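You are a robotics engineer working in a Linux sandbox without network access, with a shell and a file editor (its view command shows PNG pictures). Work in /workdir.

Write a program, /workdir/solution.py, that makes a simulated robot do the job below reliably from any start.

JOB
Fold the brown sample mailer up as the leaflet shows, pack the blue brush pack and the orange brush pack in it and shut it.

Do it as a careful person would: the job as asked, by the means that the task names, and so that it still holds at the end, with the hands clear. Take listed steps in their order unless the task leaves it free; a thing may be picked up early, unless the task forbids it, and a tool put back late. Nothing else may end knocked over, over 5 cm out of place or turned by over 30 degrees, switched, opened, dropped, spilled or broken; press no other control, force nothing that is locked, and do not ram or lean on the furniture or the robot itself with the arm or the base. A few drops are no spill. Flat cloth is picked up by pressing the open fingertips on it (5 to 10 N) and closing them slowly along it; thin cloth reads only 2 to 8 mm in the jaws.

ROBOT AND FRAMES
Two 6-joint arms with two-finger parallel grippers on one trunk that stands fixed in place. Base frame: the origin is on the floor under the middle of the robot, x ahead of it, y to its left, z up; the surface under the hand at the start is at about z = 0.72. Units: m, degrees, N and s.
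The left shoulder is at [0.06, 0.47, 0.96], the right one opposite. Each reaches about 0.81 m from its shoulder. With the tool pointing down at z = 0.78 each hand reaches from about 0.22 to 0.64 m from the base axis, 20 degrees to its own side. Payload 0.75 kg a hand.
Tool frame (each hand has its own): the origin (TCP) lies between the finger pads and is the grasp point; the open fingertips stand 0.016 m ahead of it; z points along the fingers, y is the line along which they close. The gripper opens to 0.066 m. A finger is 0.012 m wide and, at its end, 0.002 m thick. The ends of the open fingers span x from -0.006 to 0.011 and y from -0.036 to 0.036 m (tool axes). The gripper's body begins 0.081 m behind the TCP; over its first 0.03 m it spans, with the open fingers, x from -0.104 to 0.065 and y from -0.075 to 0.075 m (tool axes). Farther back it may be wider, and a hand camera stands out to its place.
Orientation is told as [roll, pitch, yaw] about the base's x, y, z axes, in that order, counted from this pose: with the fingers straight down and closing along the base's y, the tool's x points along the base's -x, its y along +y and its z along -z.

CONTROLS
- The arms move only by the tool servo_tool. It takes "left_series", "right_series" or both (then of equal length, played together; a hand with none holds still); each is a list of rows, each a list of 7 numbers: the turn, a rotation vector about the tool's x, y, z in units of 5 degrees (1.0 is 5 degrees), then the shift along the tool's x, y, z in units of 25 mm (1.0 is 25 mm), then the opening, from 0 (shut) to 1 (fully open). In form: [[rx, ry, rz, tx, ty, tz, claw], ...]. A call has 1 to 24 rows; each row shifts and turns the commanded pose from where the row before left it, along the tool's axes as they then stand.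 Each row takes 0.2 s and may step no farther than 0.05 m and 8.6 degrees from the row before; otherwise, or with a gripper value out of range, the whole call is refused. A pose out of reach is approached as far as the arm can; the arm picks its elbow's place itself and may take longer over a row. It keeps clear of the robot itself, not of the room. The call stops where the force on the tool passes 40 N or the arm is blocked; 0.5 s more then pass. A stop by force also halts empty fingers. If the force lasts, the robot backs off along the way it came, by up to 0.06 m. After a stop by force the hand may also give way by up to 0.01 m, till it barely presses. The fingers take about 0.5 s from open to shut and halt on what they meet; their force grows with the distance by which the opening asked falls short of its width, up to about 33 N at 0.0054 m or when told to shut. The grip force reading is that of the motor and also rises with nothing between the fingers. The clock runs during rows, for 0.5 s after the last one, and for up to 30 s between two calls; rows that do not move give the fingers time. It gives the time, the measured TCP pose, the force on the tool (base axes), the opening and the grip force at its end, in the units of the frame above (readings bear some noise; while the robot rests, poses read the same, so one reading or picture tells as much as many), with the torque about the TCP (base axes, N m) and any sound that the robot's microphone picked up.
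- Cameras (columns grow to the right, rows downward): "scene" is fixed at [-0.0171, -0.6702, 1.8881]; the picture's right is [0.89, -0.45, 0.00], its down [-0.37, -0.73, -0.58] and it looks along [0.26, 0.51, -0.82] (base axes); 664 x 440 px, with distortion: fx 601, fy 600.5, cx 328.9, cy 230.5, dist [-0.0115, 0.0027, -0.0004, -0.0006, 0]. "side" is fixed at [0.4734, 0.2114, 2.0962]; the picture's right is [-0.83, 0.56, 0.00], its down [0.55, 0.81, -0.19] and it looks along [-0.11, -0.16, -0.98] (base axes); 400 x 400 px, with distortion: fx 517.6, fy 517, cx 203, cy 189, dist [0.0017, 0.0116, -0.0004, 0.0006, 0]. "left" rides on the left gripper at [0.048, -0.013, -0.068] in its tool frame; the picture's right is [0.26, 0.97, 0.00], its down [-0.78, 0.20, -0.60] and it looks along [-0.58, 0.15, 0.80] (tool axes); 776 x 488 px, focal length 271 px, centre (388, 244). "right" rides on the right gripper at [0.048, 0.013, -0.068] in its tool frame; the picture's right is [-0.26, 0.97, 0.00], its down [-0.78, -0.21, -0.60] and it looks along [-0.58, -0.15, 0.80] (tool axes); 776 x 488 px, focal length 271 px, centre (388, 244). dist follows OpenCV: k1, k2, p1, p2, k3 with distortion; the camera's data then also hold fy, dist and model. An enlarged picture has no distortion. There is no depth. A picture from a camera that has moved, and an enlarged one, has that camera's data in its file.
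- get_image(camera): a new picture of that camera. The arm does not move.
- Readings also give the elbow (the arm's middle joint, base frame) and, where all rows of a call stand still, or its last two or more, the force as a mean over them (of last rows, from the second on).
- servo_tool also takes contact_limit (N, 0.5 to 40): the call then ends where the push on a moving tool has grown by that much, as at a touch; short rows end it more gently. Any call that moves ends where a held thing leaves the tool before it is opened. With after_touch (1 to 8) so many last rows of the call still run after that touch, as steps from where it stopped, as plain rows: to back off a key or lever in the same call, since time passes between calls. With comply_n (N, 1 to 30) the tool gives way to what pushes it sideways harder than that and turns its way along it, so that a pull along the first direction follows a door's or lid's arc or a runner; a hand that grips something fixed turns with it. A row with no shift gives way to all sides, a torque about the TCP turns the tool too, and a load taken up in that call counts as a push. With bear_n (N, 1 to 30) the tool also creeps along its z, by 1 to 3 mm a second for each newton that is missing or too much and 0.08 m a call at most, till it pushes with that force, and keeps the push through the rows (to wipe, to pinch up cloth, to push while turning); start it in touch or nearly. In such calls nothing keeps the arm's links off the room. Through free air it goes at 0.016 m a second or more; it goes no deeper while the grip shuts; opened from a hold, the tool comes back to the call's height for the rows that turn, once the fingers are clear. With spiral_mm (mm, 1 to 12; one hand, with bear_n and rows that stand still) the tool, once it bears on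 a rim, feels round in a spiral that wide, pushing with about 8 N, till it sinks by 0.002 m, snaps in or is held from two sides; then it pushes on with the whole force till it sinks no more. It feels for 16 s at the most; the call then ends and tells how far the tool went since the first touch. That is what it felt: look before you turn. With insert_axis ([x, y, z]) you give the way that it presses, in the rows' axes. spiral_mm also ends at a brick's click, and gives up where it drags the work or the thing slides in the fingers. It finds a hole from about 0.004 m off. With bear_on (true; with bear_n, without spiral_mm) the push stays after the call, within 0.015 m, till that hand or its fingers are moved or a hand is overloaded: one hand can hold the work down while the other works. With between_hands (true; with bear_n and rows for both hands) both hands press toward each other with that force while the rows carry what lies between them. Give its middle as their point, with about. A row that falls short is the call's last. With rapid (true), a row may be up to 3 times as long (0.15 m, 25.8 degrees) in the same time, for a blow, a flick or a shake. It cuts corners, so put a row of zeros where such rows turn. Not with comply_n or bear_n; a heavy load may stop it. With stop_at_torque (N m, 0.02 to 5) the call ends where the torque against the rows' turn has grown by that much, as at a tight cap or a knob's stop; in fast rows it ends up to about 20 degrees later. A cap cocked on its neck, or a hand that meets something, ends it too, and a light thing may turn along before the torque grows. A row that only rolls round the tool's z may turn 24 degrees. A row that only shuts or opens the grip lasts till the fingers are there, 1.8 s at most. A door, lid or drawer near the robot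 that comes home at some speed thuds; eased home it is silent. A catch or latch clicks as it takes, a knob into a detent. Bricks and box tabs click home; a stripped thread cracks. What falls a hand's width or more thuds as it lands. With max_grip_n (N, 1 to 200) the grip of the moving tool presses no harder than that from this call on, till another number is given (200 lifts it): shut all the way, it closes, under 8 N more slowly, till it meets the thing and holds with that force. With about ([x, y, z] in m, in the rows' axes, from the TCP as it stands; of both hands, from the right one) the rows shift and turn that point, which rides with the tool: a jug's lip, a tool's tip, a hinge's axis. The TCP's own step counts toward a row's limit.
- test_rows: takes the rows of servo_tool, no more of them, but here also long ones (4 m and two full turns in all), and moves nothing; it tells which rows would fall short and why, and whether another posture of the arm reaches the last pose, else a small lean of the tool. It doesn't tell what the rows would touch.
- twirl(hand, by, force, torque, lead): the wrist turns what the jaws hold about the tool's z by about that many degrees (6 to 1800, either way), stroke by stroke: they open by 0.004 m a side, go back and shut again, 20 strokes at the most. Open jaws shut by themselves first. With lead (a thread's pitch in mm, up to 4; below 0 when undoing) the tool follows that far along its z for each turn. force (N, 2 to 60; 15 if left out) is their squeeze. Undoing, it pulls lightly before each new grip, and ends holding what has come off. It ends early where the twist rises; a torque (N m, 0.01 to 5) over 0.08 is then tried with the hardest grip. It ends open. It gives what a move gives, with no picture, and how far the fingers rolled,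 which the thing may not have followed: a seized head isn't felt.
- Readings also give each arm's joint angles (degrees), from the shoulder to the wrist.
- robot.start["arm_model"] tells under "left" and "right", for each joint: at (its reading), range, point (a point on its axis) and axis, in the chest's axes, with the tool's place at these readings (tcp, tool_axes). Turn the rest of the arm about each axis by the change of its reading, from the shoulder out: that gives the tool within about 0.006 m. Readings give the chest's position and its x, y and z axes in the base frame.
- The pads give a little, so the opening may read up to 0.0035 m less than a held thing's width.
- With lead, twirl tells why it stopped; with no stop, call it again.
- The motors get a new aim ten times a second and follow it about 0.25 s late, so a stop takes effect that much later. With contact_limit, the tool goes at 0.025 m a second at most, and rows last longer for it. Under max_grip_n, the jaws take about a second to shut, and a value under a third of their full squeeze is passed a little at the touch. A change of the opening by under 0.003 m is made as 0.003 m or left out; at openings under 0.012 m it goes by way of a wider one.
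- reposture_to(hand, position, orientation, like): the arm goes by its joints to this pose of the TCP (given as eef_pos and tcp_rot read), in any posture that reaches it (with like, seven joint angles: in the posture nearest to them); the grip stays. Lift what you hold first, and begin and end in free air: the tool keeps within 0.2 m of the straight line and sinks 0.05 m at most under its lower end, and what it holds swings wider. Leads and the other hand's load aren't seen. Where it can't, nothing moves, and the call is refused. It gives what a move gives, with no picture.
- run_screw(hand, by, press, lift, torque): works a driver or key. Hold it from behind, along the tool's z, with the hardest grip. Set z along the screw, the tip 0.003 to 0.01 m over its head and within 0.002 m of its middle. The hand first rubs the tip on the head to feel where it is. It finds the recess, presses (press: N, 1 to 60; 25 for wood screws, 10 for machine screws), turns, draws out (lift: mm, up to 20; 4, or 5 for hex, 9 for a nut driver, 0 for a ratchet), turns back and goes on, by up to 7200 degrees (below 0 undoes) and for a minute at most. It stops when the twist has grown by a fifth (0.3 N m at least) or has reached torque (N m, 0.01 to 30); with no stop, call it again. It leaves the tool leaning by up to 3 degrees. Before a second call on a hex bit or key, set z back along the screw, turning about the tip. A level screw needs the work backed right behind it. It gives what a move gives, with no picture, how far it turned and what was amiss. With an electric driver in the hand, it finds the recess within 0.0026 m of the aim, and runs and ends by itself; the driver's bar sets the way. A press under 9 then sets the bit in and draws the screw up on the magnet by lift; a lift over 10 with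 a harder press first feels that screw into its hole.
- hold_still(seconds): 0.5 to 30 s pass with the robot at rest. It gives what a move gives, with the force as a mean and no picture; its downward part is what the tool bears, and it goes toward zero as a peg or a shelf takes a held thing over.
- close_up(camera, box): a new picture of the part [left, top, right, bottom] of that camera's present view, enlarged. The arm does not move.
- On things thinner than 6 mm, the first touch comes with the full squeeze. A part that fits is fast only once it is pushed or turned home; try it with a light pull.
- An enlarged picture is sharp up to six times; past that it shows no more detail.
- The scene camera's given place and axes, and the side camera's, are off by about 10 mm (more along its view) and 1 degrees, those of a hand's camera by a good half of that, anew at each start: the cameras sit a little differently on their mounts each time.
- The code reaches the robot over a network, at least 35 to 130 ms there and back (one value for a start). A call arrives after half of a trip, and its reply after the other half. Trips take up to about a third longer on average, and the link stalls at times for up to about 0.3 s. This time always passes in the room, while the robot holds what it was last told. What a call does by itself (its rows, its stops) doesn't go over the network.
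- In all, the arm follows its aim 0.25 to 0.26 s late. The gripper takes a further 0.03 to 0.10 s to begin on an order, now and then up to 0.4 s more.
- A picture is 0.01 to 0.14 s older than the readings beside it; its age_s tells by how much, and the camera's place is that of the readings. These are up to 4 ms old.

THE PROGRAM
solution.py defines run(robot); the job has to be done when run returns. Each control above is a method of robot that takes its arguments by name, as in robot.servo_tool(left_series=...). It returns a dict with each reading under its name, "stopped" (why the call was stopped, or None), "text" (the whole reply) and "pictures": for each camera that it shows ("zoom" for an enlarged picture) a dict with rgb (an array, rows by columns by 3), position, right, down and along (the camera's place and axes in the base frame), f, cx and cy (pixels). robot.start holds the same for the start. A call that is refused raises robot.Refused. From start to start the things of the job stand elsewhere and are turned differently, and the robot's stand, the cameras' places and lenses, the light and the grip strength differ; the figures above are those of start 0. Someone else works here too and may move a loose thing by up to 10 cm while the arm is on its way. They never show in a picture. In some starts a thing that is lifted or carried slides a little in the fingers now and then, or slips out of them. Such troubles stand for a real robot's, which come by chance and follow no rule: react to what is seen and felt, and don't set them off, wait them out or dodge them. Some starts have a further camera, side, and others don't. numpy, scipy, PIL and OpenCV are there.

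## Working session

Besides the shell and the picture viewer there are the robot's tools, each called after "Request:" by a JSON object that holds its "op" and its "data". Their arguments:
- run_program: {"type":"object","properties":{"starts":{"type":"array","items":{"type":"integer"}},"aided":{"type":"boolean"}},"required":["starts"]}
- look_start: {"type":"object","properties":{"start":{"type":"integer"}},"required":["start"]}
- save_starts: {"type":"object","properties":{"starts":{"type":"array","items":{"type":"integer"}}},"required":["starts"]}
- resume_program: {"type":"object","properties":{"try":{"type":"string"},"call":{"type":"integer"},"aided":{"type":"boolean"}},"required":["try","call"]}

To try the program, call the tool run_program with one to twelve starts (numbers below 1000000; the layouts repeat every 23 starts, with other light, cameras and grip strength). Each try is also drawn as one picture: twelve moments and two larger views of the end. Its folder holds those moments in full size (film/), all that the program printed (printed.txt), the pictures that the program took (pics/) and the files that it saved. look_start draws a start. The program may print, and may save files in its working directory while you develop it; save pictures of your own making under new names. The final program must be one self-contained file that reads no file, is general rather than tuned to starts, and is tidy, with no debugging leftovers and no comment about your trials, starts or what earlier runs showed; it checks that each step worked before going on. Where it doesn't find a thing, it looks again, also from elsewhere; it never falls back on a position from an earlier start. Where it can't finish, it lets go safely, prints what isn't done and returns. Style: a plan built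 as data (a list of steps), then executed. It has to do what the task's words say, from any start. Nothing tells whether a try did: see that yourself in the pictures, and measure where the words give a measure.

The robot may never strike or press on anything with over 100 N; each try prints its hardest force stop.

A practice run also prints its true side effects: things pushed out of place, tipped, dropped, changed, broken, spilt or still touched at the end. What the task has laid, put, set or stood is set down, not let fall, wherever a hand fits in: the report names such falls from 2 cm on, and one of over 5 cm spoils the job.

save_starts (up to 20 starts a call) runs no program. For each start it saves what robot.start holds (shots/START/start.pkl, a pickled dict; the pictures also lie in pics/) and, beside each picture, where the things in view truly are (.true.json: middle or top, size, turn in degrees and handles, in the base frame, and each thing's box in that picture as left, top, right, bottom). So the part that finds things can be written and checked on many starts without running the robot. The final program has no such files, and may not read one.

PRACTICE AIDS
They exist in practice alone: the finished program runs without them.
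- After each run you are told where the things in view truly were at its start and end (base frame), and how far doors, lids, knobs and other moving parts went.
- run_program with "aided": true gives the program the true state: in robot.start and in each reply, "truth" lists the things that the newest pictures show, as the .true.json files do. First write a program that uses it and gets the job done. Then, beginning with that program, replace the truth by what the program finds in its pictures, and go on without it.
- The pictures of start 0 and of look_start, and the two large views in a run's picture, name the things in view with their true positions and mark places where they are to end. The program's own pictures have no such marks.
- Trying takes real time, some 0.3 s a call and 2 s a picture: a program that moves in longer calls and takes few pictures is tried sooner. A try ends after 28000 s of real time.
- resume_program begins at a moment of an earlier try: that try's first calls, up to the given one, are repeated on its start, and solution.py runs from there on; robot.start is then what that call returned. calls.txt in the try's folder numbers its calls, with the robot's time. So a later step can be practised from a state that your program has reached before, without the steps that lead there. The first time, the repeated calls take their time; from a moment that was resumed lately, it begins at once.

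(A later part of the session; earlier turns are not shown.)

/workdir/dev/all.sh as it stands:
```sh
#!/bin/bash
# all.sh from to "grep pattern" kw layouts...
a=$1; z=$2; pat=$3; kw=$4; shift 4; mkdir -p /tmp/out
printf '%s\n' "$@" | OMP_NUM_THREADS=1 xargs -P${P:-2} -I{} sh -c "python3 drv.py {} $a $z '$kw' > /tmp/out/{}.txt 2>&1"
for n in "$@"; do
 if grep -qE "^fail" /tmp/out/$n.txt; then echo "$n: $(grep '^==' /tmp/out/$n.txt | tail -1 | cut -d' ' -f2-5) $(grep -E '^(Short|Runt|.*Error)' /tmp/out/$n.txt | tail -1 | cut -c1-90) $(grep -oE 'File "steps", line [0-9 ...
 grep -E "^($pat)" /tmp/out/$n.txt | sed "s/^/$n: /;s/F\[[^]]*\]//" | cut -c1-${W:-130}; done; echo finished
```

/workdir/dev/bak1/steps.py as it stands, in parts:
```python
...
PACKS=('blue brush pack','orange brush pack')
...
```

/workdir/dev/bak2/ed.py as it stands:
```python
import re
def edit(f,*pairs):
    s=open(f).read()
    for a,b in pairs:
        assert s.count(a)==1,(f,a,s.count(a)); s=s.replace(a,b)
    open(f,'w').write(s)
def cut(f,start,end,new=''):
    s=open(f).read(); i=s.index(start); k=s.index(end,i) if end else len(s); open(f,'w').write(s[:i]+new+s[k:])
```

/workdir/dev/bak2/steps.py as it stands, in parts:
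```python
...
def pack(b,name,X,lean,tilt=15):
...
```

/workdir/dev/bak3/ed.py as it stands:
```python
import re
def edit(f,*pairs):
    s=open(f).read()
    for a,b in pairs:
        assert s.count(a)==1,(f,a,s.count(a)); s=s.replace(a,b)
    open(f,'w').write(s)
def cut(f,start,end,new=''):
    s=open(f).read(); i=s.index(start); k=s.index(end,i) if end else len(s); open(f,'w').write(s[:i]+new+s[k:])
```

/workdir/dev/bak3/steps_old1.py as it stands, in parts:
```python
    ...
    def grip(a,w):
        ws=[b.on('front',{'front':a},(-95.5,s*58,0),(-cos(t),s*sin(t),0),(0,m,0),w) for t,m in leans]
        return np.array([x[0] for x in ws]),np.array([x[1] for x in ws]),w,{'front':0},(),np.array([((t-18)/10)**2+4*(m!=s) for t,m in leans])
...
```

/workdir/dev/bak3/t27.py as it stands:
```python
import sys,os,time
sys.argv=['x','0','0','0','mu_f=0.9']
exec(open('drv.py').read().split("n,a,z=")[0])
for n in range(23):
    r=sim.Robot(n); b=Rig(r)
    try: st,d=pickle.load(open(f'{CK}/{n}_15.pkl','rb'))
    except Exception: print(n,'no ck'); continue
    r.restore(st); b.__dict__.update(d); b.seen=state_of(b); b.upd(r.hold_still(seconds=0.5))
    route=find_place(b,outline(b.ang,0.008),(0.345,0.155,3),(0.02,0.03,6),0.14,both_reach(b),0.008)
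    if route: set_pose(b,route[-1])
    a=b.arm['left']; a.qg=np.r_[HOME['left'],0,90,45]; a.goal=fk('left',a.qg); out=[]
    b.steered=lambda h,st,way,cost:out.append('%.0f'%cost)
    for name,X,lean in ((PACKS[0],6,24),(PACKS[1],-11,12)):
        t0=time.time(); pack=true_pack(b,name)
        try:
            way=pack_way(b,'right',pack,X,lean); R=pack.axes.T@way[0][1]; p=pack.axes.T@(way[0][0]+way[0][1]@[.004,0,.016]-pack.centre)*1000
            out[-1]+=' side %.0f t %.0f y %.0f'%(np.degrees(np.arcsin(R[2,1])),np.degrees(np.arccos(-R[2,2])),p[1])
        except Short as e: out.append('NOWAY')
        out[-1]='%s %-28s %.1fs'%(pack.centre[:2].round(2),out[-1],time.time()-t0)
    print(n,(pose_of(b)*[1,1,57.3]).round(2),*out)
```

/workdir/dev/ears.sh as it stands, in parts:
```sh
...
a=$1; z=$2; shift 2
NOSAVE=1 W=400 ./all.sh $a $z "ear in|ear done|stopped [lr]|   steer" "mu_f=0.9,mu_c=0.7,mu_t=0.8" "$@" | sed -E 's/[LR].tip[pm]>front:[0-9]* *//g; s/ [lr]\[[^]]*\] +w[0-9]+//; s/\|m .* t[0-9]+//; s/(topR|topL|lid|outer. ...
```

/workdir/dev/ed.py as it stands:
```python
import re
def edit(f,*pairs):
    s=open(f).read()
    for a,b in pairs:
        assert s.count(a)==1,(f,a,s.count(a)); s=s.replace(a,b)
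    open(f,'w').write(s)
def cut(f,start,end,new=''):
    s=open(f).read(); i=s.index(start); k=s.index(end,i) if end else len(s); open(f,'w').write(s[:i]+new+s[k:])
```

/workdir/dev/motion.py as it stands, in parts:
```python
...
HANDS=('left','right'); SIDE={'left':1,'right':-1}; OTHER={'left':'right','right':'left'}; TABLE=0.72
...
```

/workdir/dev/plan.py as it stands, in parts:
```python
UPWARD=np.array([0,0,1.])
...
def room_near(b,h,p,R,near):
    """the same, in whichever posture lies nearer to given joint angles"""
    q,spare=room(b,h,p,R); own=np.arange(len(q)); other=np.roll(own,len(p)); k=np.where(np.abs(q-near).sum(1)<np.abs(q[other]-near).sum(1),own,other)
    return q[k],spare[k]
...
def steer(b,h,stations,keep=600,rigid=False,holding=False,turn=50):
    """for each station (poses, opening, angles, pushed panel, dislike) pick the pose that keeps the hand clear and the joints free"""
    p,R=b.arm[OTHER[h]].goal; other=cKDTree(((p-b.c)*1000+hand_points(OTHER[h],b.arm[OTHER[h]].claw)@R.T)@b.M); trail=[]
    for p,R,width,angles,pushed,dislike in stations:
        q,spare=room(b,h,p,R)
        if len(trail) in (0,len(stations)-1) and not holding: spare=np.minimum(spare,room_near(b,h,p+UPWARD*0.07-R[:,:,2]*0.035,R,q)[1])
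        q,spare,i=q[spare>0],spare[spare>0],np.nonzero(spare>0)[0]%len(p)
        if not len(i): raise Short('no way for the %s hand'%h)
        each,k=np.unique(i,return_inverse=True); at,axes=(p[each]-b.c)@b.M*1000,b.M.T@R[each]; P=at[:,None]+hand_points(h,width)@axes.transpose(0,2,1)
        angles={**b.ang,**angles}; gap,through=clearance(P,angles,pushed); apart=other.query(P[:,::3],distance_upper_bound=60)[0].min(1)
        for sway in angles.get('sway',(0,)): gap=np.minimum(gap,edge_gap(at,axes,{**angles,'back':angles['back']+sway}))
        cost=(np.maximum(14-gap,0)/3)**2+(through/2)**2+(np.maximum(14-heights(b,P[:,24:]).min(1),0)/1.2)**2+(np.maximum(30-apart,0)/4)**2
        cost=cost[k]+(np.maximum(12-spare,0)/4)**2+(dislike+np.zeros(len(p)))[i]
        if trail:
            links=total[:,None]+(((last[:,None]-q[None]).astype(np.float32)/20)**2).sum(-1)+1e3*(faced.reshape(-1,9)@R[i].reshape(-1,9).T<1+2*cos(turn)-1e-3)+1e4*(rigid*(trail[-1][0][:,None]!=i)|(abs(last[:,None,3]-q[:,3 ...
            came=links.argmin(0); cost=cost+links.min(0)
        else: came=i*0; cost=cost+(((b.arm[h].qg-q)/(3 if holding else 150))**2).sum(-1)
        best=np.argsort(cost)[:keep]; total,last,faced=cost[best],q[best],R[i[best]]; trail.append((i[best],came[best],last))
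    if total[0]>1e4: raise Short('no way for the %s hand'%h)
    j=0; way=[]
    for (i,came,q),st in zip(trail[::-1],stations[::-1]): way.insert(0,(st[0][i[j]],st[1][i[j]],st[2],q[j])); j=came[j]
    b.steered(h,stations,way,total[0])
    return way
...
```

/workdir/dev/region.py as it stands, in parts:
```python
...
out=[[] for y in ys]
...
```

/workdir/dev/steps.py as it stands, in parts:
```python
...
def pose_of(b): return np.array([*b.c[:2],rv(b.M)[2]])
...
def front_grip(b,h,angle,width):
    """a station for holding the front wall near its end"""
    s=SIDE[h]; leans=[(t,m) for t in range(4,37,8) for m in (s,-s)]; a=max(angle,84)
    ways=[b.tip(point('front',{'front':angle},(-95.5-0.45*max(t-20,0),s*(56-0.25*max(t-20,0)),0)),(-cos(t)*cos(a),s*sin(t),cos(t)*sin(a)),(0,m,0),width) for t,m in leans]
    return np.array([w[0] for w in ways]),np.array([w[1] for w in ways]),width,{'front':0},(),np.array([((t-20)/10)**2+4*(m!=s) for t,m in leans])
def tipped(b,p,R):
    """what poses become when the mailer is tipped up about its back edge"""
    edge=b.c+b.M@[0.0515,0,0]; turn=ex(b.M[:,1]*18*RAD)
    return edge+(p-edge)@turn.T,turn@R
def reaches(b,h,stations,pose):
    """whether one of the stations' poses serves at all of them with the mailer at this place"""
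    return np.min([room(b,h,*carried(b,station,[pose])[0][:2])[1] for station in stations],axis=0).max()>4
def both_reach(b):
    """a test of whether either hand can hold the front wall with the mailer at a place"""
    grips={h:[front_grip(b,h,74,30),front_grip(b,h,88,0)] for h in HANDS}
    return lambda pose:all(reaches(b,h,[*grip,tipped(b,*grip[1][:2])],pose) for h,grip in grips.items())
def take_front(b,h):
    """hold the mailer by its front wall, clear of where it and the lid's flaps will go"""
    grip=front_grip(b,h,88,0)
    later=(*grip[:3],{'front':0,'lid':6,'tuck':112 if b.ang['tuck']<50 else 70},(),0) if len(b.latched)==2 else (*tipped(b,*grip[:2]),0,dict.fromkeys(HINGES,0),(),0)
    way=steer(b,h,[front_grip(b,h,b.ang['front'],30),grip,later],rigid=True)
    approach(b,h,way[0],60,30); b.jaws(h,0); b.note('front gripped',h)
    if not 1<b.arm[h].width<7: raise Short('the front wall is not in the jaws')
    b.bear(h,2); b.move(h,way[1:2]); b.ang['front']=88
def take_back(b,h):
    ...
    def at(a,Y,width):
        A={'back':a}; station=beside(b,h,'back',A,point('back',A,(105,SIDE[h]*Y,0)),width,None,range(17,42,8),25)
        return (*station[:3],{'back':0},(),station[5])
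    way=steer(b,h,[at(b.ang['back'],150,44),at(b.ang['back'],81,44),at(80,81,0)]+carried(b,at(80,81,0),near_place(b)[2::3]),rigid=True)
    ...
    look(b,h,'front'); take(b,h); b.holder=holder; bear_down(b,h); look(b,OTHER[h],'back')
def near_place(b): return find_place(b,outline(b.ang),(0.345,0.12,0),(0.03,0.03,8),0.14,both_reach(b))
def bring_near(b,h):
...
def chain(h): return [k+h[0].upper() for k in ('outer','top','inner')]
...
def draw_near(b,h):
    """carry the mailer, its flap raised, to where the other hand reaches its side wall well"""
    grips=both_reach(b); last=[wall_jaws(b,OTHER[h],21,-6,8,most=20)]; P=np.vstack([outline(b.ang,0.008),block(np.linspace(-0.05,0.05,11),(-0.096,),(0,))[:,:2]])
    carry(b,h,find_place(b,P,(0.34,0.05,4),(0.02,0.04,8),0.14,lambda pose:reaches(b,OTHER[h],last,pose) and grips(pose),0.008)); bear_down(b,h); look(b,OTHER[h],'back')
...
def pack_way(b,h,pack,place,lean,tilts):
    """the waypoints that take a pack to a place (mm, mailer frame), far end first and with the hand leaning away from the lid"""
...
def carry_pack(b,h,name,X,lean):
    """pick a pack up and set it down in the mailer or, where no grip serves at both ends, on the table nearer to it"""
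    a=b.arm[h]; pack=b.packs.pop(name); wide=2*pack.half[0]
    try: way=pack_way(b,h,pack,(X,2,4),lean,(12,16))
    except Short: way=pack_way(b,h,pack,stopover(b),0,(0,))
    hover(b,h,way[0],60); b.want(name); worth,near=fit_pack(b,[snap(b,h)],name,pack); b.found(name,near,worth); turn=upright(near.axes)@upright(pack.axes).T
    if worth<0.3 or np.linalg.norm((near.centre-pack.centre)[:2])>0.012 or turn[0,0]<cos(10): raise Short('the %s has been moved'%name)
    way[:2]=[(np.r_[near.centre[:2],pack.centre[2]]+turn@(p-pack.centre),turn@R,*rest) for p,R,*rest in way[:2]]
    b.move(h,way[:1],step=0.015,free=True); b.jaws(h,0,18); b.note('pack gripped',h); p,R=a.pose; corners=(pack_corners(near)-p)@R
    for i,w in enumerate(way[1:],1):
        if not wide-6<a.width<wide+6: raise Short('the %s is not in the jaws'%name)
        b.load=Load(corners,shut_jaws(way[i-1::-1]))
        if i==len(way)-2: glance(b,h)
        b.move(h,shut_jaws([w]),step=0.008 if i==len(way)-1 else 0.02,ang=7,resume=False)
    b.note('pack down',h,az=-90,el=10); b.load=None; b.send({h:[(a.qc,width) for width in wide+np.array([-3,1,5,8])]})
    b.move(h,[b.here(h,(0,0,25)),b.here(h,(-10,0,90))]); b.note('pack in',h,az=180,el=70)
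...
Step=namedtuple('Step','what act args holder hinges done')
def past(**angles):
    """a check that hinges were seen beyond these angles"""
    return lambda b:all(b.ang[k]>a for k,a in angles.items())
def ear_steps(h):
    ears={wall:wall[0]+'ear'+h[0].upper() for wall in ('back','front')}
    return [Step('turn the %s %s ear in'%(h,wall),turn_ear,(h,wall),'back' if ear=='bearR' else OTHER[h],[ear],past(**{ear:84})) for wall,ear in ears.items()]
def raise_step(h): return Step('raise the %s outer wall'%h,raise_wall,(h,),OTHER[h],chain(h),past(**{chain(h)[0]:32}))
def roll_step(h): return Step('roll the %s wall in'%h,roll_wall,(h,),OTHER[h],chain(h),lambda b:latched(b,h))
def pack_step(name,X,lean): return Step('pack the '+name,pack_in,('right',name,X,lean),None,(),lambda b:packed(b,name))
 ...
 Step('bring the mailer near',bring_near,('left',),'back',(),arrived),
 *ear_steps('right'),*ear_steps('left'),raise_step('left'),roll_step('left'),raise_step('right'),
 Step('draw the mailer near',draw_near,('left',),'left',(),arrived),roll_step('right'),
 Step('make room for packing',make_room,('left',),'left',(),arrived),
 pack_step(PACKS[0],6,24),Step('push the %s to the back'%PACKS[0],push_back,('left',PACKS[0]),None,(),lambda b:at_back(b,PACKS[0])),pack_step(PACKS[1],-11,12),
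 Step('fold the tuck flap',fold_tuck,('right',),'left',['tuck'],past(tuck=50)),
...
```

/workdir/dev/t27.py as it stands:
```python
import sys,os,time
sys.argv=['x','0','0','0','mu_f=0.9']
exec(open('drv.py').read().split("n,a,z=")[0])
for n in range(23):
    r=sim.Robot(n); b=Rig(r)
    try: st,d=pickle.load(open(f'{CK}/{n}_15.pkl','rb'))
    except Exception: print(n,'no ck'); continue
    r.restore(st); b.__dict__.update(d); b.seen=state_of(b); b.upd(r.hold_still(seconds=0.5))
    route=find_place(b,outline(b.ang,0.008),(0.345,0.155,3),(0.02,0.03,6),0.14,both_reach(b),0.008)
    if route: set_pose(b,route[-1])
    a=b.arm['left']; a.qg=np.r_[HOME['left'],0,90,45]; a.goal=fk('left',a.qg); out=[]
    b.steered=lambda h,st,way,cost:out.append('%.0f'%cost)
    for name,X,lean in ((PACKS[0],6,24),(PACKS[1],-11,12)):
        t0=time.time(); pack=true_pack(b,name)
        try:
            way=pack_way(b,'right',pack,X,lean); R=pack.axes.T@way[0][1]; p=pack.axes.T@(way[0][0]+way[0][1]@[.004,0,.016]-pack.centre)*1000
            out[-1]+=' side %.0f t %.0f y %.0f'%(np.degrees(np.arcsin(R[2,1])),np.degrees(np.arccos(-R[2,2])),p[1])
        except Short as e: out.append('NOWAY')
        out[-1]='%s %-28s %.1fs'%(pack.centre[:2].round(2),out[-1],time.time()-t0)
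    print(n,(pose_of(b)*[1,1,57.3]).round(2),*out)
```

```bash
cd /workdir/dev; python3 - <<'E'
from ed import *
edit('t27.py',("way=pack_way(b,'right',pack,X,lean); R","way=pack_way(b,'right',pack,(X,2,4),lean,eval(os.environ['T'])); T=b.M.T@way[-1][1]@way[0][1].T@pack.axes; out[-1]+=' fall %.0f'%(abs(T[2])@pack.half-9); R"),("for n in range(23)","for n in (0,1,4,5,6,7,9,10,11,12,13,14,16,17,18,20,22)"),("'%s %-28s %.1fs'%(pack.centre[:2].round(2),out[-1],time.time()-t0)","'%-32s'%out[-1]"),("print(n,(pose_of(b)*[1,1,57.3]).round(2),*out)","print(n,*out)"))
E
(T=12,16 OMP_NUM_THREADS=1 python3 t27.py > /tmp/a.txt 2>&1 &  T=4,8,12,16 OMP_NUM_THREADS=1 python3 t27.py > /tmp/b.txt 2>&1; wait); paste /tmp/a.txt /tmp/b.txt | cut -c1-160
```

```text
0 65 fall 26 side -7 t 23 y 42     62 fall 19 side 7 t 31 y 20     	0 64 fall 10 side -7 t 16 y 42     61 fall 10 side 7 t 23 y 20     
1 66 fall 25 side -0 t 22 y 42     79 fall 24 side 7 t 39 y 20     	1 68 fall 12 side 0 t 14 y 42      88 fall 8 side 0 t 22 y 20      
4 78 fall 25 side 0 t 22 y 42      108 fall 14 side -14 t 26 y 42  	4 85 fall 12 side 0 t 22 y 20      87 fall 5 side -14 t 26 y 20    
5 74 fall 25 side -0 t 22 y 42     74 fall 15 side -7 t 31 y 20    	5 80 fall 16 side 0 t 30 y 20      65 fall 8 side 0 t 22 y 20      
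6 60 fall 25 side -0 t 22 y -42    53 fall 18 side 0 t 30 y -20    	6 69 fall 16 side 0 t 30 y -20     52 fall 8 side 0 t 22 y -20     
7 48 fall 25 side 0 t 22 y 42      41 fall 19 side -7 t 31 y 42    	7 54 fall 12 side 0 t 22 y 42      40 fall 10 side -7 t 23 y 42    
9 44 fall 26 side 7 t 31 y -42     53 fall 24 side 7 t 31 y -42    	9 56 fall 12 side 0 t 14 y -42     54 fall 10 side 7 t 23 y -20    
10 57 fall 25 side 0 t 22 y 42      52 fall 18 side -0 t 30 y 20    	10 64 fall 12 side -0 t 14 y 42     51 fall 8 side -0 t 22 y 20     
11 70 fall 25 side -0 t 22 y -42    69 fall 18 side 0 t 38 y -42    	11 70 fall 12 side 0 t 14 y -42     67 fall 6 side -7 t 23 y 42     
12 63 fall 25 side 0 t 22 y -42     53 fall 18 side -0 t 30 y -20   	12 72 fall 16 side -0 t 30 y -20    53 fall 8 side -0 t 22 y -20    
13 53 fall 21 side -0 t 22 y 42     55 fall 19 side 7 t 31 y 20     	13 57 fall 12 side -0 t 14 y 42     55 fall 10 side 7 t 23 y 20     
14 65 fall 23 side 7 t 23 y -42     81 fall 22 side 0 t 38 y -20    	14 67 fall 12 side 0 t 14 y -42     90 fall 8 side 0 t 22 y -20     
16 59 fall 26 side -7 t 23 y -42    66 fall 15 side -7 t 23 y -42   	16 60 fall 12 side 0 t 14 y -42     58 fall 10 side 7 t 23 y -20    
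17 77 fall 25 side 0 t 22 y 42      NOWAY                           	17 85 fall 12 side -0 t 14 y 42     NOWAY                           
18 55 fall 25 side 0 t 30 y 42      47 fall 18 side 0 t 30 y 42     	18 63 fall 16 side 0 t 30 y 42      45 fall 8 side 0 t 22 y 42      
20 35 fall 25 side 0 t 30 y 42      40 fall 18 side 0 t 30 y 42     	20 47 fall 16 side 0 t 30 y 42      43 fall 13 side 0 t 30 y 42     
22 81 fall 26 side -7 t 23 y 42     67 fall 19 side -7 t 39 y 42    	22 91 fall 22 side -7 t 23 y 42     69 fall 6 side 7 t 23 y -42     
```

```bash
cd /workdir/dev; sed -i 's/lean,(12,16))/lean,(4,8,12,16))/' steps.py; cat > sum.sh <<'E'
#!/bin/bash
# sum.sh files: short summary of troubles per step
for f in "$@"; do echo "$(basename $(dirname $f))/$(basename $f .txt): $(awk '/^== /{s=$2} /^  not yet/{printf "%s:notyet ",s} /^   Short/{t=$0; sub(/^   Short [A-Za-z]* */,"",t); sub(/stopped in row [0-9]+ /,"",t); printf "%s:[%s] ",s,substr(t,1,42)} /^fail/{printf "FAIL "} /^later/{printf "later "} /^end/{printf "%s ",$0} END{printf "@%s",s}' $f | cut -c1-${W:-300})"; done
E
chmod +x sum.sh; ./all.sh 0 30 "XXX" "mu_f=0.9,mu_c=0.7,mu_t=0.8" 2 8; ./sum.sh /tmp/out/{2,8}.txt
```

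```text
2: 8 turn the left AssertionError: gave up 
finished
out/2: 1:[force [('front_wall', 120), ('lever', 84),] 8:[right meets the body [('hold_by', 222), ('] 8:[right meets the body [('back_off', 414), (] 8:[right meets the body [('back_off', 414), (] 8:[right meets the body [('back_off', 414), (] 8:[right meets the body [('back_off', 414), (] FAIL @8
out/8: later @22
```

```bash
cd /workdir/dev; sed 's/[LR].tip[pm]>front:[0-9]* *//g' /tmp/out/2.txt | awk '/^== 1 /{f=1} /^== 2/{f=0} /^== 5/{f=1} f' | grep -v "^crimp" | cut -c1-200 | head -60; grep -n "meets the body" sim.py | cut -c1-300
```

```text
== 1 fold the front wall up t=5 calls=5 real 1
   steer 9 (2,180,90) (24,0,90)
pressed l[-79   0   1] F[ 0  0 18] w60  |m [0 0] 0 t0 L.tipm>floor:18
  ! stopped: force
   Short Short force [('front_wall', 120), ('lever', 84), ('jaws', 118), ('send', 81)]
stopped l[-77   0   1] F[-5  0 35] w55 r[ 219 -552  329] F[0 0 0] w66  |m [0 0] 0 t0 L.tipp>table:29 L.tipm>floor:19 
  stopped: force
  ! stopped: force
  while backing off: force
   steer 9 (2,-180,90) (24,0,90)
pressed l[-79   0   1] F[ 0  0 18] w60  |m [0 0] 0 t0 L.tipm>floor:47 L.tipp>table:11
bite l[-78   0   1] F[-3 -1 34] w55  |m [-1  0] 0 t0 L.tipp>table:15 L.tipm>floor:23
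rolled l[-68   0  24] F[-3  0 19] w48 front=50 |m [2 0] -0 t0 L.tipm>floor:21 
let go l[-52   0  56] F[0 0 0] w66 front=28 |m [5 0] -0 t0 
   steer 34 (0,-180,90) (11,0,90) (44,0,90) (0,-180,110)
pressed l[-82  42   3] F[0 0 6] w65  |m [0 0] 0 t0 L.tipm>floor:6
bite l[-79  42   3] F[-6  0 15] w54  |m [0 0] 0 t0 L.tipm>floor:7 L.finp>front:9
rolled l[-69  42  23] F[-1  0  7] w51 front=73 |m [0 0] -0 t0 L.tipm>floor:10 L.finp>front:10 
back l[-83  42   3] F[-1  0  8] w65 front=42 |m [1 0] -0 t0 L.finp>front:8 L.tipm>floor:22
pinched l[-52  42   3] F[-7  0 13] w3  |m [-1  0] -0 t0 L.tipm>floor:22 
carried to [ 0.34  0.24 -2.  ] l[-49  43   3] F[0 1 1] w3  |m [2 1] -0 t0 L.tipm>floor:33 
   steer 8 (0,-180,90) (0,-180,90) (10,-0,90)
over l[-40  42   8] F[-4  1 11] w11 front=135 |m [-1  1] -0 t0 L.tipm>floor:35 L.finp>front:3
off l[-55  42   3] F[-4  0 14] w40 front=80 |m [0 1] -0 t0 L.tipm>floor:24 L.finp>front:2
== 5 bring the mailer near t=196 calls=98 real 33
   steer 6 (49,84,-82) (50,70,-91) (50,58,-102)
   travel left 3 2 [34. 17.]
back gripped l[59 82 55] F[-1  2  3] w3 bearL=1 wingL=1 |m [ -1 -11] -1 t0 R.tipp>innerR:6 R.tipm>innerR:10 L.rail>wingL:3 L.tipp>wingL:13 L.tipm>bearL:14 L.tipm>wingL:10 L.tipp>bearL:13
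carried to [  0.375   0.2   -26.002] l[61 86 55] F[-1  3  4] w3 back=80 bearL=3 |m [-4 -5] -2 t0 L.rail>wingL:9 L.tipp>wingL:15 L.tipm>wingL:16 L.tipp>bearL:18 L.tipm>bearL:20
== 6 turn the right back ear in t=215 calls=109 real 40
   steer 18 (48,-94,77) (48,-94,77) (56,-101,47) (64,-107,45) (64,-107,45) (56,-101,47)
start r[  84 -158   48] F[0 0 0] w0 wingL=2 |m [0 0] -0 t0 L.tipp>wingL:10 L.tipm>wingL:15 L.tipp>bearL:15 L.tipm>bearL:15 L.rail>wingL:2
ear in r[ 34 -58  29] F[-1 -2  0] w0 lid=1 bearL=5 wingL=4 bearR=158 |m [-4  1] -2 t0 L.rail>wingL:3 L.tipp>wingL:12 L.tipm>wingL:17 L.tipp>bearL:15 L.tipm>bearL:15 R.finp>bearR:3 R.tipp>bearR:3 R.tip
ear done r[  15 -140  110] F[0 0 0] w0 back=79 bearR=93 |m [-3  1] -2 t0 L.tipp>wingL:8 L.tipm>wingL:12 L.tipp>bearL:17 L.tipm>bearL:16 R.tipm>bearR:2 L.rail>wingL:4 R.tipp>bearR:1
== 7 turn the right front ear in t=233 calls=116 real 48
   travel right 3 20 [ 42. 251.]
   steer 7 (21,106,88)
front gripped l[-61  56  44] F[ 6  0 10] w3 front=83 lid=-0 bearL=7 wingL=1 |m [-4  0] 0 t0 L.rail>wingL:1 
   steer 54 (32,-22,96) (40,-54,72) (56,-86,70) (64,-80,60) (64,-80,60) (64,-53,112)
start r[ -84 -158   48] F[0 0 0] w0 front=89 |m [0 0] 0 t0 
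ear in r[-31 -58  26] F[ 1 -3  0] w0 fearR=151 |m [1 1] 0 t0 R.tipm>fearR:16 R.finm>fearR:18 R.tipp>fearR:3
ear done r[ -15 -140  110] F[0 0 0] w0 back=78 fearR=90 |m [1 1] 0 t0 R.tipp>fearR:2
== 8 turn the left back ear in t=270 calls=133 real 55
   steer 30 (36,-98,94)
   travel right 3 5 [27. 50.]
   Short RuntimeError right meets the body [('hold_by', 222), ('take_front', 186), ('approach', 13), ('move', 97), ('send', 73), ('servo_tool', 139), ('solve', 128)]
stopped l[-22 173 372] F[0 0 0] w30 r[-63 -70 136] F[0 0 0] w30 front=80 |m [0 0] -0 t0 
  stopped: right meets the body
   Short RuntimeError right meets the body [('back_off', 414), ('<lambda>', 411), ('jaws', 118), ('send', 73), ('servo_tool', 139), ('solve', 128)]
stopped l[-22 173 372] F[0 0 0] w54 r[-63 -70  91] F[0 0 0] w30  |m [0 0] -0 t0 
  stopped: right meets the body
   Short RuntimeError right meets the body [('back_off', 414), ('<lambda>', 411), ('jaws', 118), ('send', 73), ('servo_tool', 139), ('solve', 128)]
stopped l[-22 173 372] F[0 0 0] w66 r[-63 -70  91] F[0 0 0] w30  |m [0 0] -0 t0 
  stopped: right meets the body
   Short RuntimeError right meets the body [('back_off', 414), ('<lambda>', 411), ('jaws', 118), ('send', 73), ('servo_tool', 139), ('solve', 128)]
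stopped l[-22 173 372] F[0 0 0] w66 r[-63 -70  91] F[0 0 0] w30  |m [0 0] -0 t0 
  stopped: right meets the body
   Short RuntimeError right meets the body [('back_off', 414), ('<lambda>', 411), ('jaws', 118), ('send', 73), ('servo_tool', 139), ('solve', 128)]
stopped l[-22 173 372] F[0 0 0] w66 r[-63 -70  91] F[0 0 0] w30  |m [0 0] -0 t0 
  stopped: right meets the body
128:        if np.maximum(B[:,0]-0.174,B[:,2]-0.85).min()<0: raise RuntimeError(f'{h} meets the body')
```

```bash
cd /workdir/dev; python3 - <<'E'
from ed import *
edit('plan.py',("spare=np.minimum(spare,room_near(b,h,p+UPWARD*0.07-R[:,:,2]*0.035,R,q)[1])","spare=np.min([spare]+[room_near(b,h,p+UPWARD*up-R[:,:,2]*0.033,R,q)[1] for up in (0,0.07)],axis=0)"))
edit('steps.py',("return (*station[:3],{'back':0},(),station[5])","return (*station[:3],{'back':0,'sway':(a,)},(),station[5])"),
("def take_front(b,h):","def take_front(b,h):"),
("later=(*grip[:3],{'front':0,'lid':6,'tuck':112 if b.ang['tuck']<50 else 70},(),0) if len(b.latched)==2 else (*tipped(b,*grip[:2]),0,dict.fromkeys(HINGES,0),(),0)\n    way=steer(b,h,[front_grip(b,h,b.ang['front'],30),grip,later],rigid=True)",
 "later=[(*grip[:3],{'front':0,'lid':6,'tuck':112 if b.ang['tuck']<50 else 70},(),0)]*(len(b.latched)==2)+[(*tipped(b,*grip[:2]),0,dict.fromkeys(HINGES,0),(),0)]*int(tips_next(b,h))\n    way=steer(b,h,[front_grip(b,h,b.ang['front'],30),grip]+later,rigid=True)"),
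)
cut('steps.py','def both_reach(','def take_front(','''def both_reach(b,tipping=()):
    """a test of whether either hand can hold the front wall with the mailer at a place, and some can tip it up"""
    def stations(h):
        (p,R,*_),grip=front_grip(b,h,74,30),front_grip(b,h,88,0)
        return [(p,R),(p-R[:,:,2]*0.033,R),grip]+[tipped(b,*grip[:2])]*(h in tipping)
    grips={h:stations(h) for h in HANDS}
    return lambda pose:all(reaches(b,h,grip,pose) for h,grip in grips.items())
def tips_next(b,h):
    """whether a hand that takes the front wall will have to tip the mailer, for the other to raise a flat side wall"""
    return b.ang[chain(OTHER[h])[0]]<32 and min(b.ang['bearL'],b.ang['fearL'])>75
''')
edit('steps.py',("(0.03,0.03,8),0.14,both_reach(b))","(0.03,0.03,8),0.14,both_reach(b,['left']))"),("grips=both_reach(b); last","grips=both_reach(b,['right']); last"))
cut('steps.py','def ear_steps(','def raise_step(','''def ear_step(h,wall,holder):
    ear=wall[0]+'ear'+h[0].upper(); return Step('turn the %s %s ear in'%(h,wall),turn_ear,(h,wall),holder,[ear],past(**{ear:84}))
''')
cut('steps.py'," *ear_steps('right')"," pack_step(PACKS[0]",""" ear_step('right','back','back'),ear_step('left','back','right'),ear_step('left','front','right'),ear_step('right','front','left'),raise_step('right'),
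 Step('draw the mailer near',draw_near,('left',),'left',(),arrived),raise_step('left'),roll_step('left'),roll_step('right'),
 Step('make room for packing',make_room,('left',),'left',(),arrived),
""")
E
./all.sh 5 16 "XXX" "mu_f=0.9,mu_c=0.7,mu_t=0.8" 2 8; ./sum.sh /tmp/out/{2,8}.txt;  sed 's/[LR].tip[pm]>front:[0-9]* *//g' /tmp/out/2.txt | grep -v -E "^   (travel|roll)" | cut -c1-190
```

```text
finished
out/2: @15
out/8: @15
== 5 bring the mailer near t=196 calls=99 real 0
   steer 1 (73,88,-68) (73,88,-59)
back gripped l[58 81 54] F[0 0 0] w3 bearL=0 |m [0 0] -0 t0 R.tipp>innerR:6 R.tipm>innerR:10 L.finm>bearL:0 L.tipp>back:16 L.tipm>back:15 L.tipp>wingL:8 L.tipm>wingL:7 L.tipp>bearL:8 L.tipm>
carried to [0.345 0.24  0.   ] l[61 81 54] F[ 0 -1  2] w3 back=80 |m [ 0 -1] -0 t0 L.tipp>back:17 L.tipm>back:16 L.tipp>wingL:7 L.tipm>wingL:6 L.tipp>bearL:11 L.tipm>bearL:12
== 6 turn the right back ear in t=211 calls=109 real 5
   steer 46 (56,-115,56) (56,-115,25) (64,-107,45) (64,-107,45) (64,-107,45) (64,-107,45)
start r[  84 -158   48] F[0 0 0] w0  |m [0 0] 0 t0 L.tipp>back:13 L.tipm>back:13 L.tipp>wingL:6 L.tipm>wingL:6 L.tipp>bearL:9 L.tipm>bearL:11
ear in r[ 38 -58  29] F[-1 -2  0] w0 bearR=155 |m [0 1] 0 t0 L.tipp>back:15 L.tipm>back:23 L.tipp>wingL:3 L.tipm>wingL:3 L.tipp>bearL:10 L.tipm>bearL:13 R.finp>bearR:5 R.tipp>bearR:2 R.tipm>
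ear done r[  15 -140  110] F[0 0 0] w0 bearR=91 |m [1 1] 0 t0 L.tipp>back:14 L.tipm>back:13 L.tipp>wingL:4 L.tipm>wingL:3 L.tipp>bearL:10 L.tipm>bearL:13 R.tipm>bearR:2 R.tipp>bearR:0
== 7 turn the left back ear in t=229 calls=116 real 10
   steer 14 (36,-98,-86)
front gripped r[-66 -51  52] F[ 0 -1  1] w3 front=84 back=79 bearL=8 |m [-8  1] -0 t0 
   steer 35 (40,72,127) (48,78,148) (48,110,-174) (32,135,-157) (32,135,141) (48,125,117)
start l[ 84 158  48] F[0 0 0] w0 front=89 |m [0 0] 0 t0 
ear in l[39 59 27] F[-1  3  0] w0 back=62 bearL=147 |m [ 1 -1] -0 t0 L.tipp>bearL:2
ear done l[ 16 140 110] F[0 0 0] w0 back=76 bearL=87 |m [ 0 -1] -0 t0 L.tipp>bearL:2
== 8 turn the left front ear in t=272 calls=133 real 30
   steer 7 (56,72,-64) (64,93,-38) (64,93,-38) (64,93,-38) (64,93,-38) (64,93,-38)
start l[-84 158  48] F[0 0 0] w0  |m [0 0] 0 t0 
ear in l[-31  58  28] F[1 2 0] w0 fearL=150 |m [0 0] -0 t0 L.finp>fearL:2 L.tipp>fearL:2 L.tipm>fearL:4
ear done l[-15 140 110] F[0 0 0] w0 fearL=89 |m [0 0] 0 t0 L.tipm>fearL:4
== 9 turn the right front ear in t=292 calls=141 real 44
   steer 8 (13,116,89)
front gripped l[-58  55  45] F[4 0 1] w3 front=84 |m [-1 -1] -0 t0 
   steer 27 (48,-78,32) (48,-94,29) (48,-94,50) (48,-94,77) (56,-101,47) (56,-101,47)
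start r[ -84 -158   48] F[0 0 0] w0 front=88 back=78 |m [0 0] -0 t0 
ear in r[-29 -60  26] F[ 1 -2 -1] w0 fearR=147 |m [1 1] 0 t0 R.tipm>fearR:2 R.tipp>fearR:3
ear done r[ -15 -140  110] F[0 0 0] w0 fearR=87 |m [1 1] -0 t0 R.tipp>fearR:2
== 10 raise the right outer wall t=330 calls=158 real 51
   steer 10 (47,-112,-11) (54,-110,-13) (65,-108,-14) (56,-100,-7)
before r[ -24 -219   35] F[0 0 0] w66 front=87 back=70 lid=-2 |m [4 0] 0 t19 
in r[ -24 -185   34] F[ 0 -1  0] w66  |m [4 0] 0 t19 R.tipm>innerR:1
up r[  7 -76 116] F[ 1 -1  0] w66 front=88 back=78 lid=-1 fearR=89 outerR=90 topR=7 innerR=5 |m [-4  2] 0 t0 R.tipm>innerR:6 R.finm>tabR:13 R.finm>innerR:16
raised r[   6 -221  173] F[0 0 0] w66 fearR=87 outerR=50 topR=4 |m [-4  2] 0 t0 R.tipm>innerR:1
== 11 draw the mailer near t=352 calls=168 real 55
carried to [0.34 0.1  4.  ] l[-50  55  44] F[-1  0  0] w3 back=77 outerR=47 innerR=4 |m [ 3 -1] -0 t0 
== 12 raise the left outer wall t=357 calls=171 real 56
   steer 6 (13,-116,-89)
front gripped r[-60 -54  45] F[0 0 0] w3 front=84 back=78 |m [-3  1] -0 t0 
   steer 4 (46,79,174) (52,80,174) (64,81,173) (56,90,180)
before l[-24 218  36] F[0 0 0] w66 front=88 back=74 |m [4 0] 0 t18 
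in l[-23 187  33] F[0 4 0] w66 front=89 back=73 |m [ 6 -3] 0 t17 L.tipm>innerL:4
up l[  6  75 117] F[ 0  1 -1] w66 front=88 bearL=89 outerL=89 topL=5 innerL=3 outerR=50 |m [ 4 -4] -0 t0 L.tipm>innerL:2 outerR>tray.:2 L.finm>tabL:1 L.finm>innerL:1
raised l[  6 222 172] F[0 0 0] w66 bearL=87 outerL=50 topL=2 innerL=2 |m [ 3 -3] -0 t0 L.tipm>innerL:1
== 13 roll the left wall in t=395 calls=190 real 62
   steer 1 (64,80,174) (64,80,174) (64,80,174)
pushed l[ 39  68 157] F[0 1 0] w0 back=93 lid=7 |m [-1  0] 0 t0 L.tipp>tuck:0 L.finm>wingL:0 L.tipm>wingL:0 L.tipm>lid:1
   steer 31 (54,90,180) (63,90,180) (43,108,-172) (27,152,-174) (21,-164,178) (21,-164,178)
before l[  4 241  48] F[0 0 0] w32 back=83 lid=2 |m [0 0] 0 t0 L.tipm>lid:1 L.tipm>wingL:0
    roll l[ 8 75 57] F[-1  1  1] w46 front=87.6 back=83.1 fearL=90.1 bearL=90.1 outerL=90.6 topL=62.8 innerL=28.7 g0 L.tipp>innerL:2 L.tipm>outerL:2
    roll l[14 82 22] F[1 2 4] w28 front=87.6 back=83.0 fearL=90.0 bearL=89.9 outerL=90.6 topL=89.3 innerL=70.6 g2 L.tipm>outerL:6 L.tipp>innerL:3
    roll l[13 91 22] F[ 1 -1  0] w10 front=87.7 back=83.1 fearL=89.8 bearL=89.9 outerL=90.7 topL=69.4 innerL=111.2 g13 L.tipm>outerL:19 L.tipp>innerL:13
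  ! heard: click
    wrung 0 l[12 95 22] F[1 0 2] w19 front=88.3 back=83.5 fearL=90.0 bearL=90.1 outerL=90.9 topL=91.2 innerL=89.9 g9 L.tipp>innerL:11 L.tipm>outerL:10 L.finm>outerL:11
    eased l[11 95 21] F[0 0 0] w25 front=87.8 back=83.5 fearL=89.9 bearL=89.8 outerL=90.5 topL=90.2 innerL=90.5 g0 L.finm>outerL:25 L.tipp>innerL:21
side done l[ -6  87 117] F[0 0 0] w32 fearL=90 bearL=90 outerL=91 topL=90 innerL=91 |m [-1  0] 0 t0 
== 14 roll the right wall in t=438 calls=211 real 76
   steer 4 (13,116,89)
front gripped l[-56  55  45] F[4 0 1] w3 front=84 lid=0 outerR=49 |m [ 0 -1] -0 t0 
   steer 1 (64,-80,-142) (64,-80,-142) (64,-80,-142)
pushed r[ 40 -68 157] F[0 0 0] w0 front=89 back=91 lid=9 |m [0 0] -0 t0 R.tipm>wingR:0 R.tipm>lid:0
   steer 20 (54,-100,174) (63,-99,173) (45,-119,166) (27,-152,174) (21,164,-178) (21,164,-178)
before r[   4 -241   48] F[0 0 0] w32 back=86 lid=3 |m [0 0] -0 t0 R.tipm>lid:0
    roll r[ 13 -75  59] F[-1 -3  4] w46 front=88.3 back=85.4 fearR=90.1 bearR=91.0 outerR=90.7 topR=58.4 innerR=30.6 g1 R.tipm>innerR:2 R.tipp>outerR:6
    roll r[ 14 -82  23] F[ 1 -1  2] w28 front=88.4 back=84.8 fearR=89.2 bearR=91.0 outerR=89.6 topR=88.7 innerR=71.5 g2 R.tipp>outerR:7 R.tipm>innerR:3
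    roll r[ 14 -91  23] F[1 2 0] w10 front=88.5 back=84.8 fearR=89.8 bearR=89.9 outerR=90.6 topR=69.9 innerR=110.9 g12 R.tipp>outerR:19 R.tipm>innerR:14
  ! heard: click
    wrung 0 r[ 13 -94  24] F[1 1 1] w18 front=89.6 back=85.0 fearR=89.9 bearR=90.1 outerR=90.8 topR=93.2 innerR=87.9 g9 R.tipm>innerR:11 R.tipp>outerR:9 R.finp>outerR:11
    eased r[ 12 -95  22] F[0 0 0] w24 front=88.4 back=84.3 fearR=89.6 bearR=90.0 outerR=90.4 topR=92.1 innerR=88.6 g0 R.finp>outerR:24 R.tipm>innerR:22
side done r[ -6 -87 118] F[0 0 0] w32 back=84 lid=2 fearR=90 bearR=90 outerR=90 topR=92 innerR=89 |m [1 0] 0 t0 
== 15 make room for packing t=498 calls=242 real 90
carried to [0.345 0.15  2.   ] l[-54  57  45] F[-4  1 -2] w2 front=88 |m [-1  1] -0 t0 
```

```bash
cd /workdir/dev; ls; wc -l lib0.py kin.py model.py motion.py plan.py see.py look.py fit.py track.py packs.py steps.py main.py aids.py rem.py; cat go.py; cat all.sh sum.sh lg.sh
```

```text
CAL.pkl
aids.py
all.sh
bak1
bak2
bak3
cal.pkl
cals.py
clr.py
data.py
drv.py
e1.py
e10.py
e11.py
e12.py
e13.py
e2.py
e20.py
e21.py
e22.py
e23.py
e24.py
e3.py
e4.py
e5.py
e6.py
e7.py
e8.py
e9.py
e_a.py
e_b.py
e_c.py
e_d.py
e_e.py
ears.sh
ed.py
f.sh
fit.py
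flatfit.py
flt.py
g.py
geo.py
go.py
kin.py
last.sh
lay.json
lay.py
lay2.py
lay3.py
lg.sh
lib0.py
lib1.py
look.py
main.py
mk.sh
model.py
mont.py
motion.py
off.py
packs.py
plan.py
rect.py
rect2.py
region.py
rem.py
see.py
sim.py
steps.py
steps_old1.py
steps_old2.py
steps_old3.py
sum.sh
t.py
t10.py
t11.py
t12.py
t13.py
t14.py
t2.py
t20.py
t21.py
t22.py
t23.py
t24.py
t25.py
t26.py
t27.py
t28.py
t3.py
t4.py
t5.py
t6.py
t7.py
t8.py
t9.py
top.py
track.py
true_poses.npy
x1.py
x10.py
x2.py
x3.py
x4.py
x5.py
x6.py
x7.py
x8.py
x9.py
    53 lib0.py
    25 kin.py
    66 model.py
   126 motion.py
    86 plan.py
   109 see.py
    82 look.py
    87 fit.py
    66 track.py
    68 packs.py
   463 steps.py
    10 main.py
    59 aids.py
    29 rem.py
  1329 total
"""go.py start|rundir from to [shot-from] [extra files]: build solution.py for a remote test"""
import sys,base64,pickle,glob
w,a,z=sys.argv[1],int(sys.argv[2]),int(sys.argv[3]); shot=int(sys.argv[4]) if len(sys.argv)>4 else a; st=''; start=w
if a:
    d=glob.glob(f'/workdir/runs/{w}*')[0]; f=glob.glob(f'{d}/**/st{a}.pkl',recursive=True)[0]; raw=open(f,'rb').read(); st=base64.b64encode(raw).decode(); start=d.split('start')[-1]; print('resume',d,'call',pickle.loads(raw)[0])
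src=''.join(open(f'/workdir/dev/{f}.py').read()+'\n' for f in ['lib0','kin','model','motion','plan','see','look','fit','track','packs','steps','aids']+sys.argv[5:]+['rem'])
open('/workdir/solution.py','w').write(src+f'STATE={st!r}; FROM={a}; TO={z}; SHOT={shot}; START={int("".join(c for c in start if c.isdigit()))}\n')
#!/bin/bash
# all.sh from to "grep pattern" kw layouts...
a=$1; z=$2; pat=$3; kw=$4; shift 4; mkdir -p /tmp/out
printf '%s\n' "$@" | OMP_NUM_THREADS=1 xargs -P${P:-2} -I{} sh -c "python3 drv.py {} $a $z '$kw' > /tmp/out/{}.txt 2>&1"
for n in "$@"; do
 if grep -qE "^fail" /tmp/out/$n.txt; then echo "$n: $(grep '^==' /tmp/out/$n.txt | tail -1 | cut -d' ' -f2-5) $(grep -E '^(Short|Runt|.*Error)' /tmp/out/$n.txt | tail -1 | cut -c1-90) $(grep -oE 'File "steps", line [0-9]+' /tmp/out/$n.txt | tail -1| cut -d' ' -f4)"; fi
 grep -E "^($pat)" /tmp/out/$n.txt | sed "s/^/$n: /;s/F\[[^]]*\]//" | cut -c1-${W:-130}; done; echo finished
#!/bin/bash
# sum.sh files: short summary of troubles per step
for f in "$@"; do echo "$(basename $(dirname $f))/$(basename $f .txt): $(awk '/^== /{s=$2} /^  not yet/{printf "%s:notyet ",s} /^   Short/{t=$0; sub(/^   Short [A-Za-z]* */,"",t); sub(/stopped in row [0-9]+ /,"",t); printf "%s:[%s] ",s,substr(t,1,42)} /^fail/{printf "FAIL "} /^later/{printf "later "} /^end/{printf "%s ",$0} END{printf "@%s",s}' $f | cut -c1-${W:-300})"; done
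#!/bin/bash
# lg.sh run start from to
awk -v a=$3 -v z=$4 '/^== /{on=($2>=a&&$2<z)} on' /workdir/runs/$1_start$2/log.txt | grep -v "stops so far" | grep -Ev "${V:-travel|steer}" | sed 's/; the commanded pose is now the measured one//;s/the force on the tool passed its limit at//;s/(the readings are from after the stop)//' | cut -c1-${W:-150}
```

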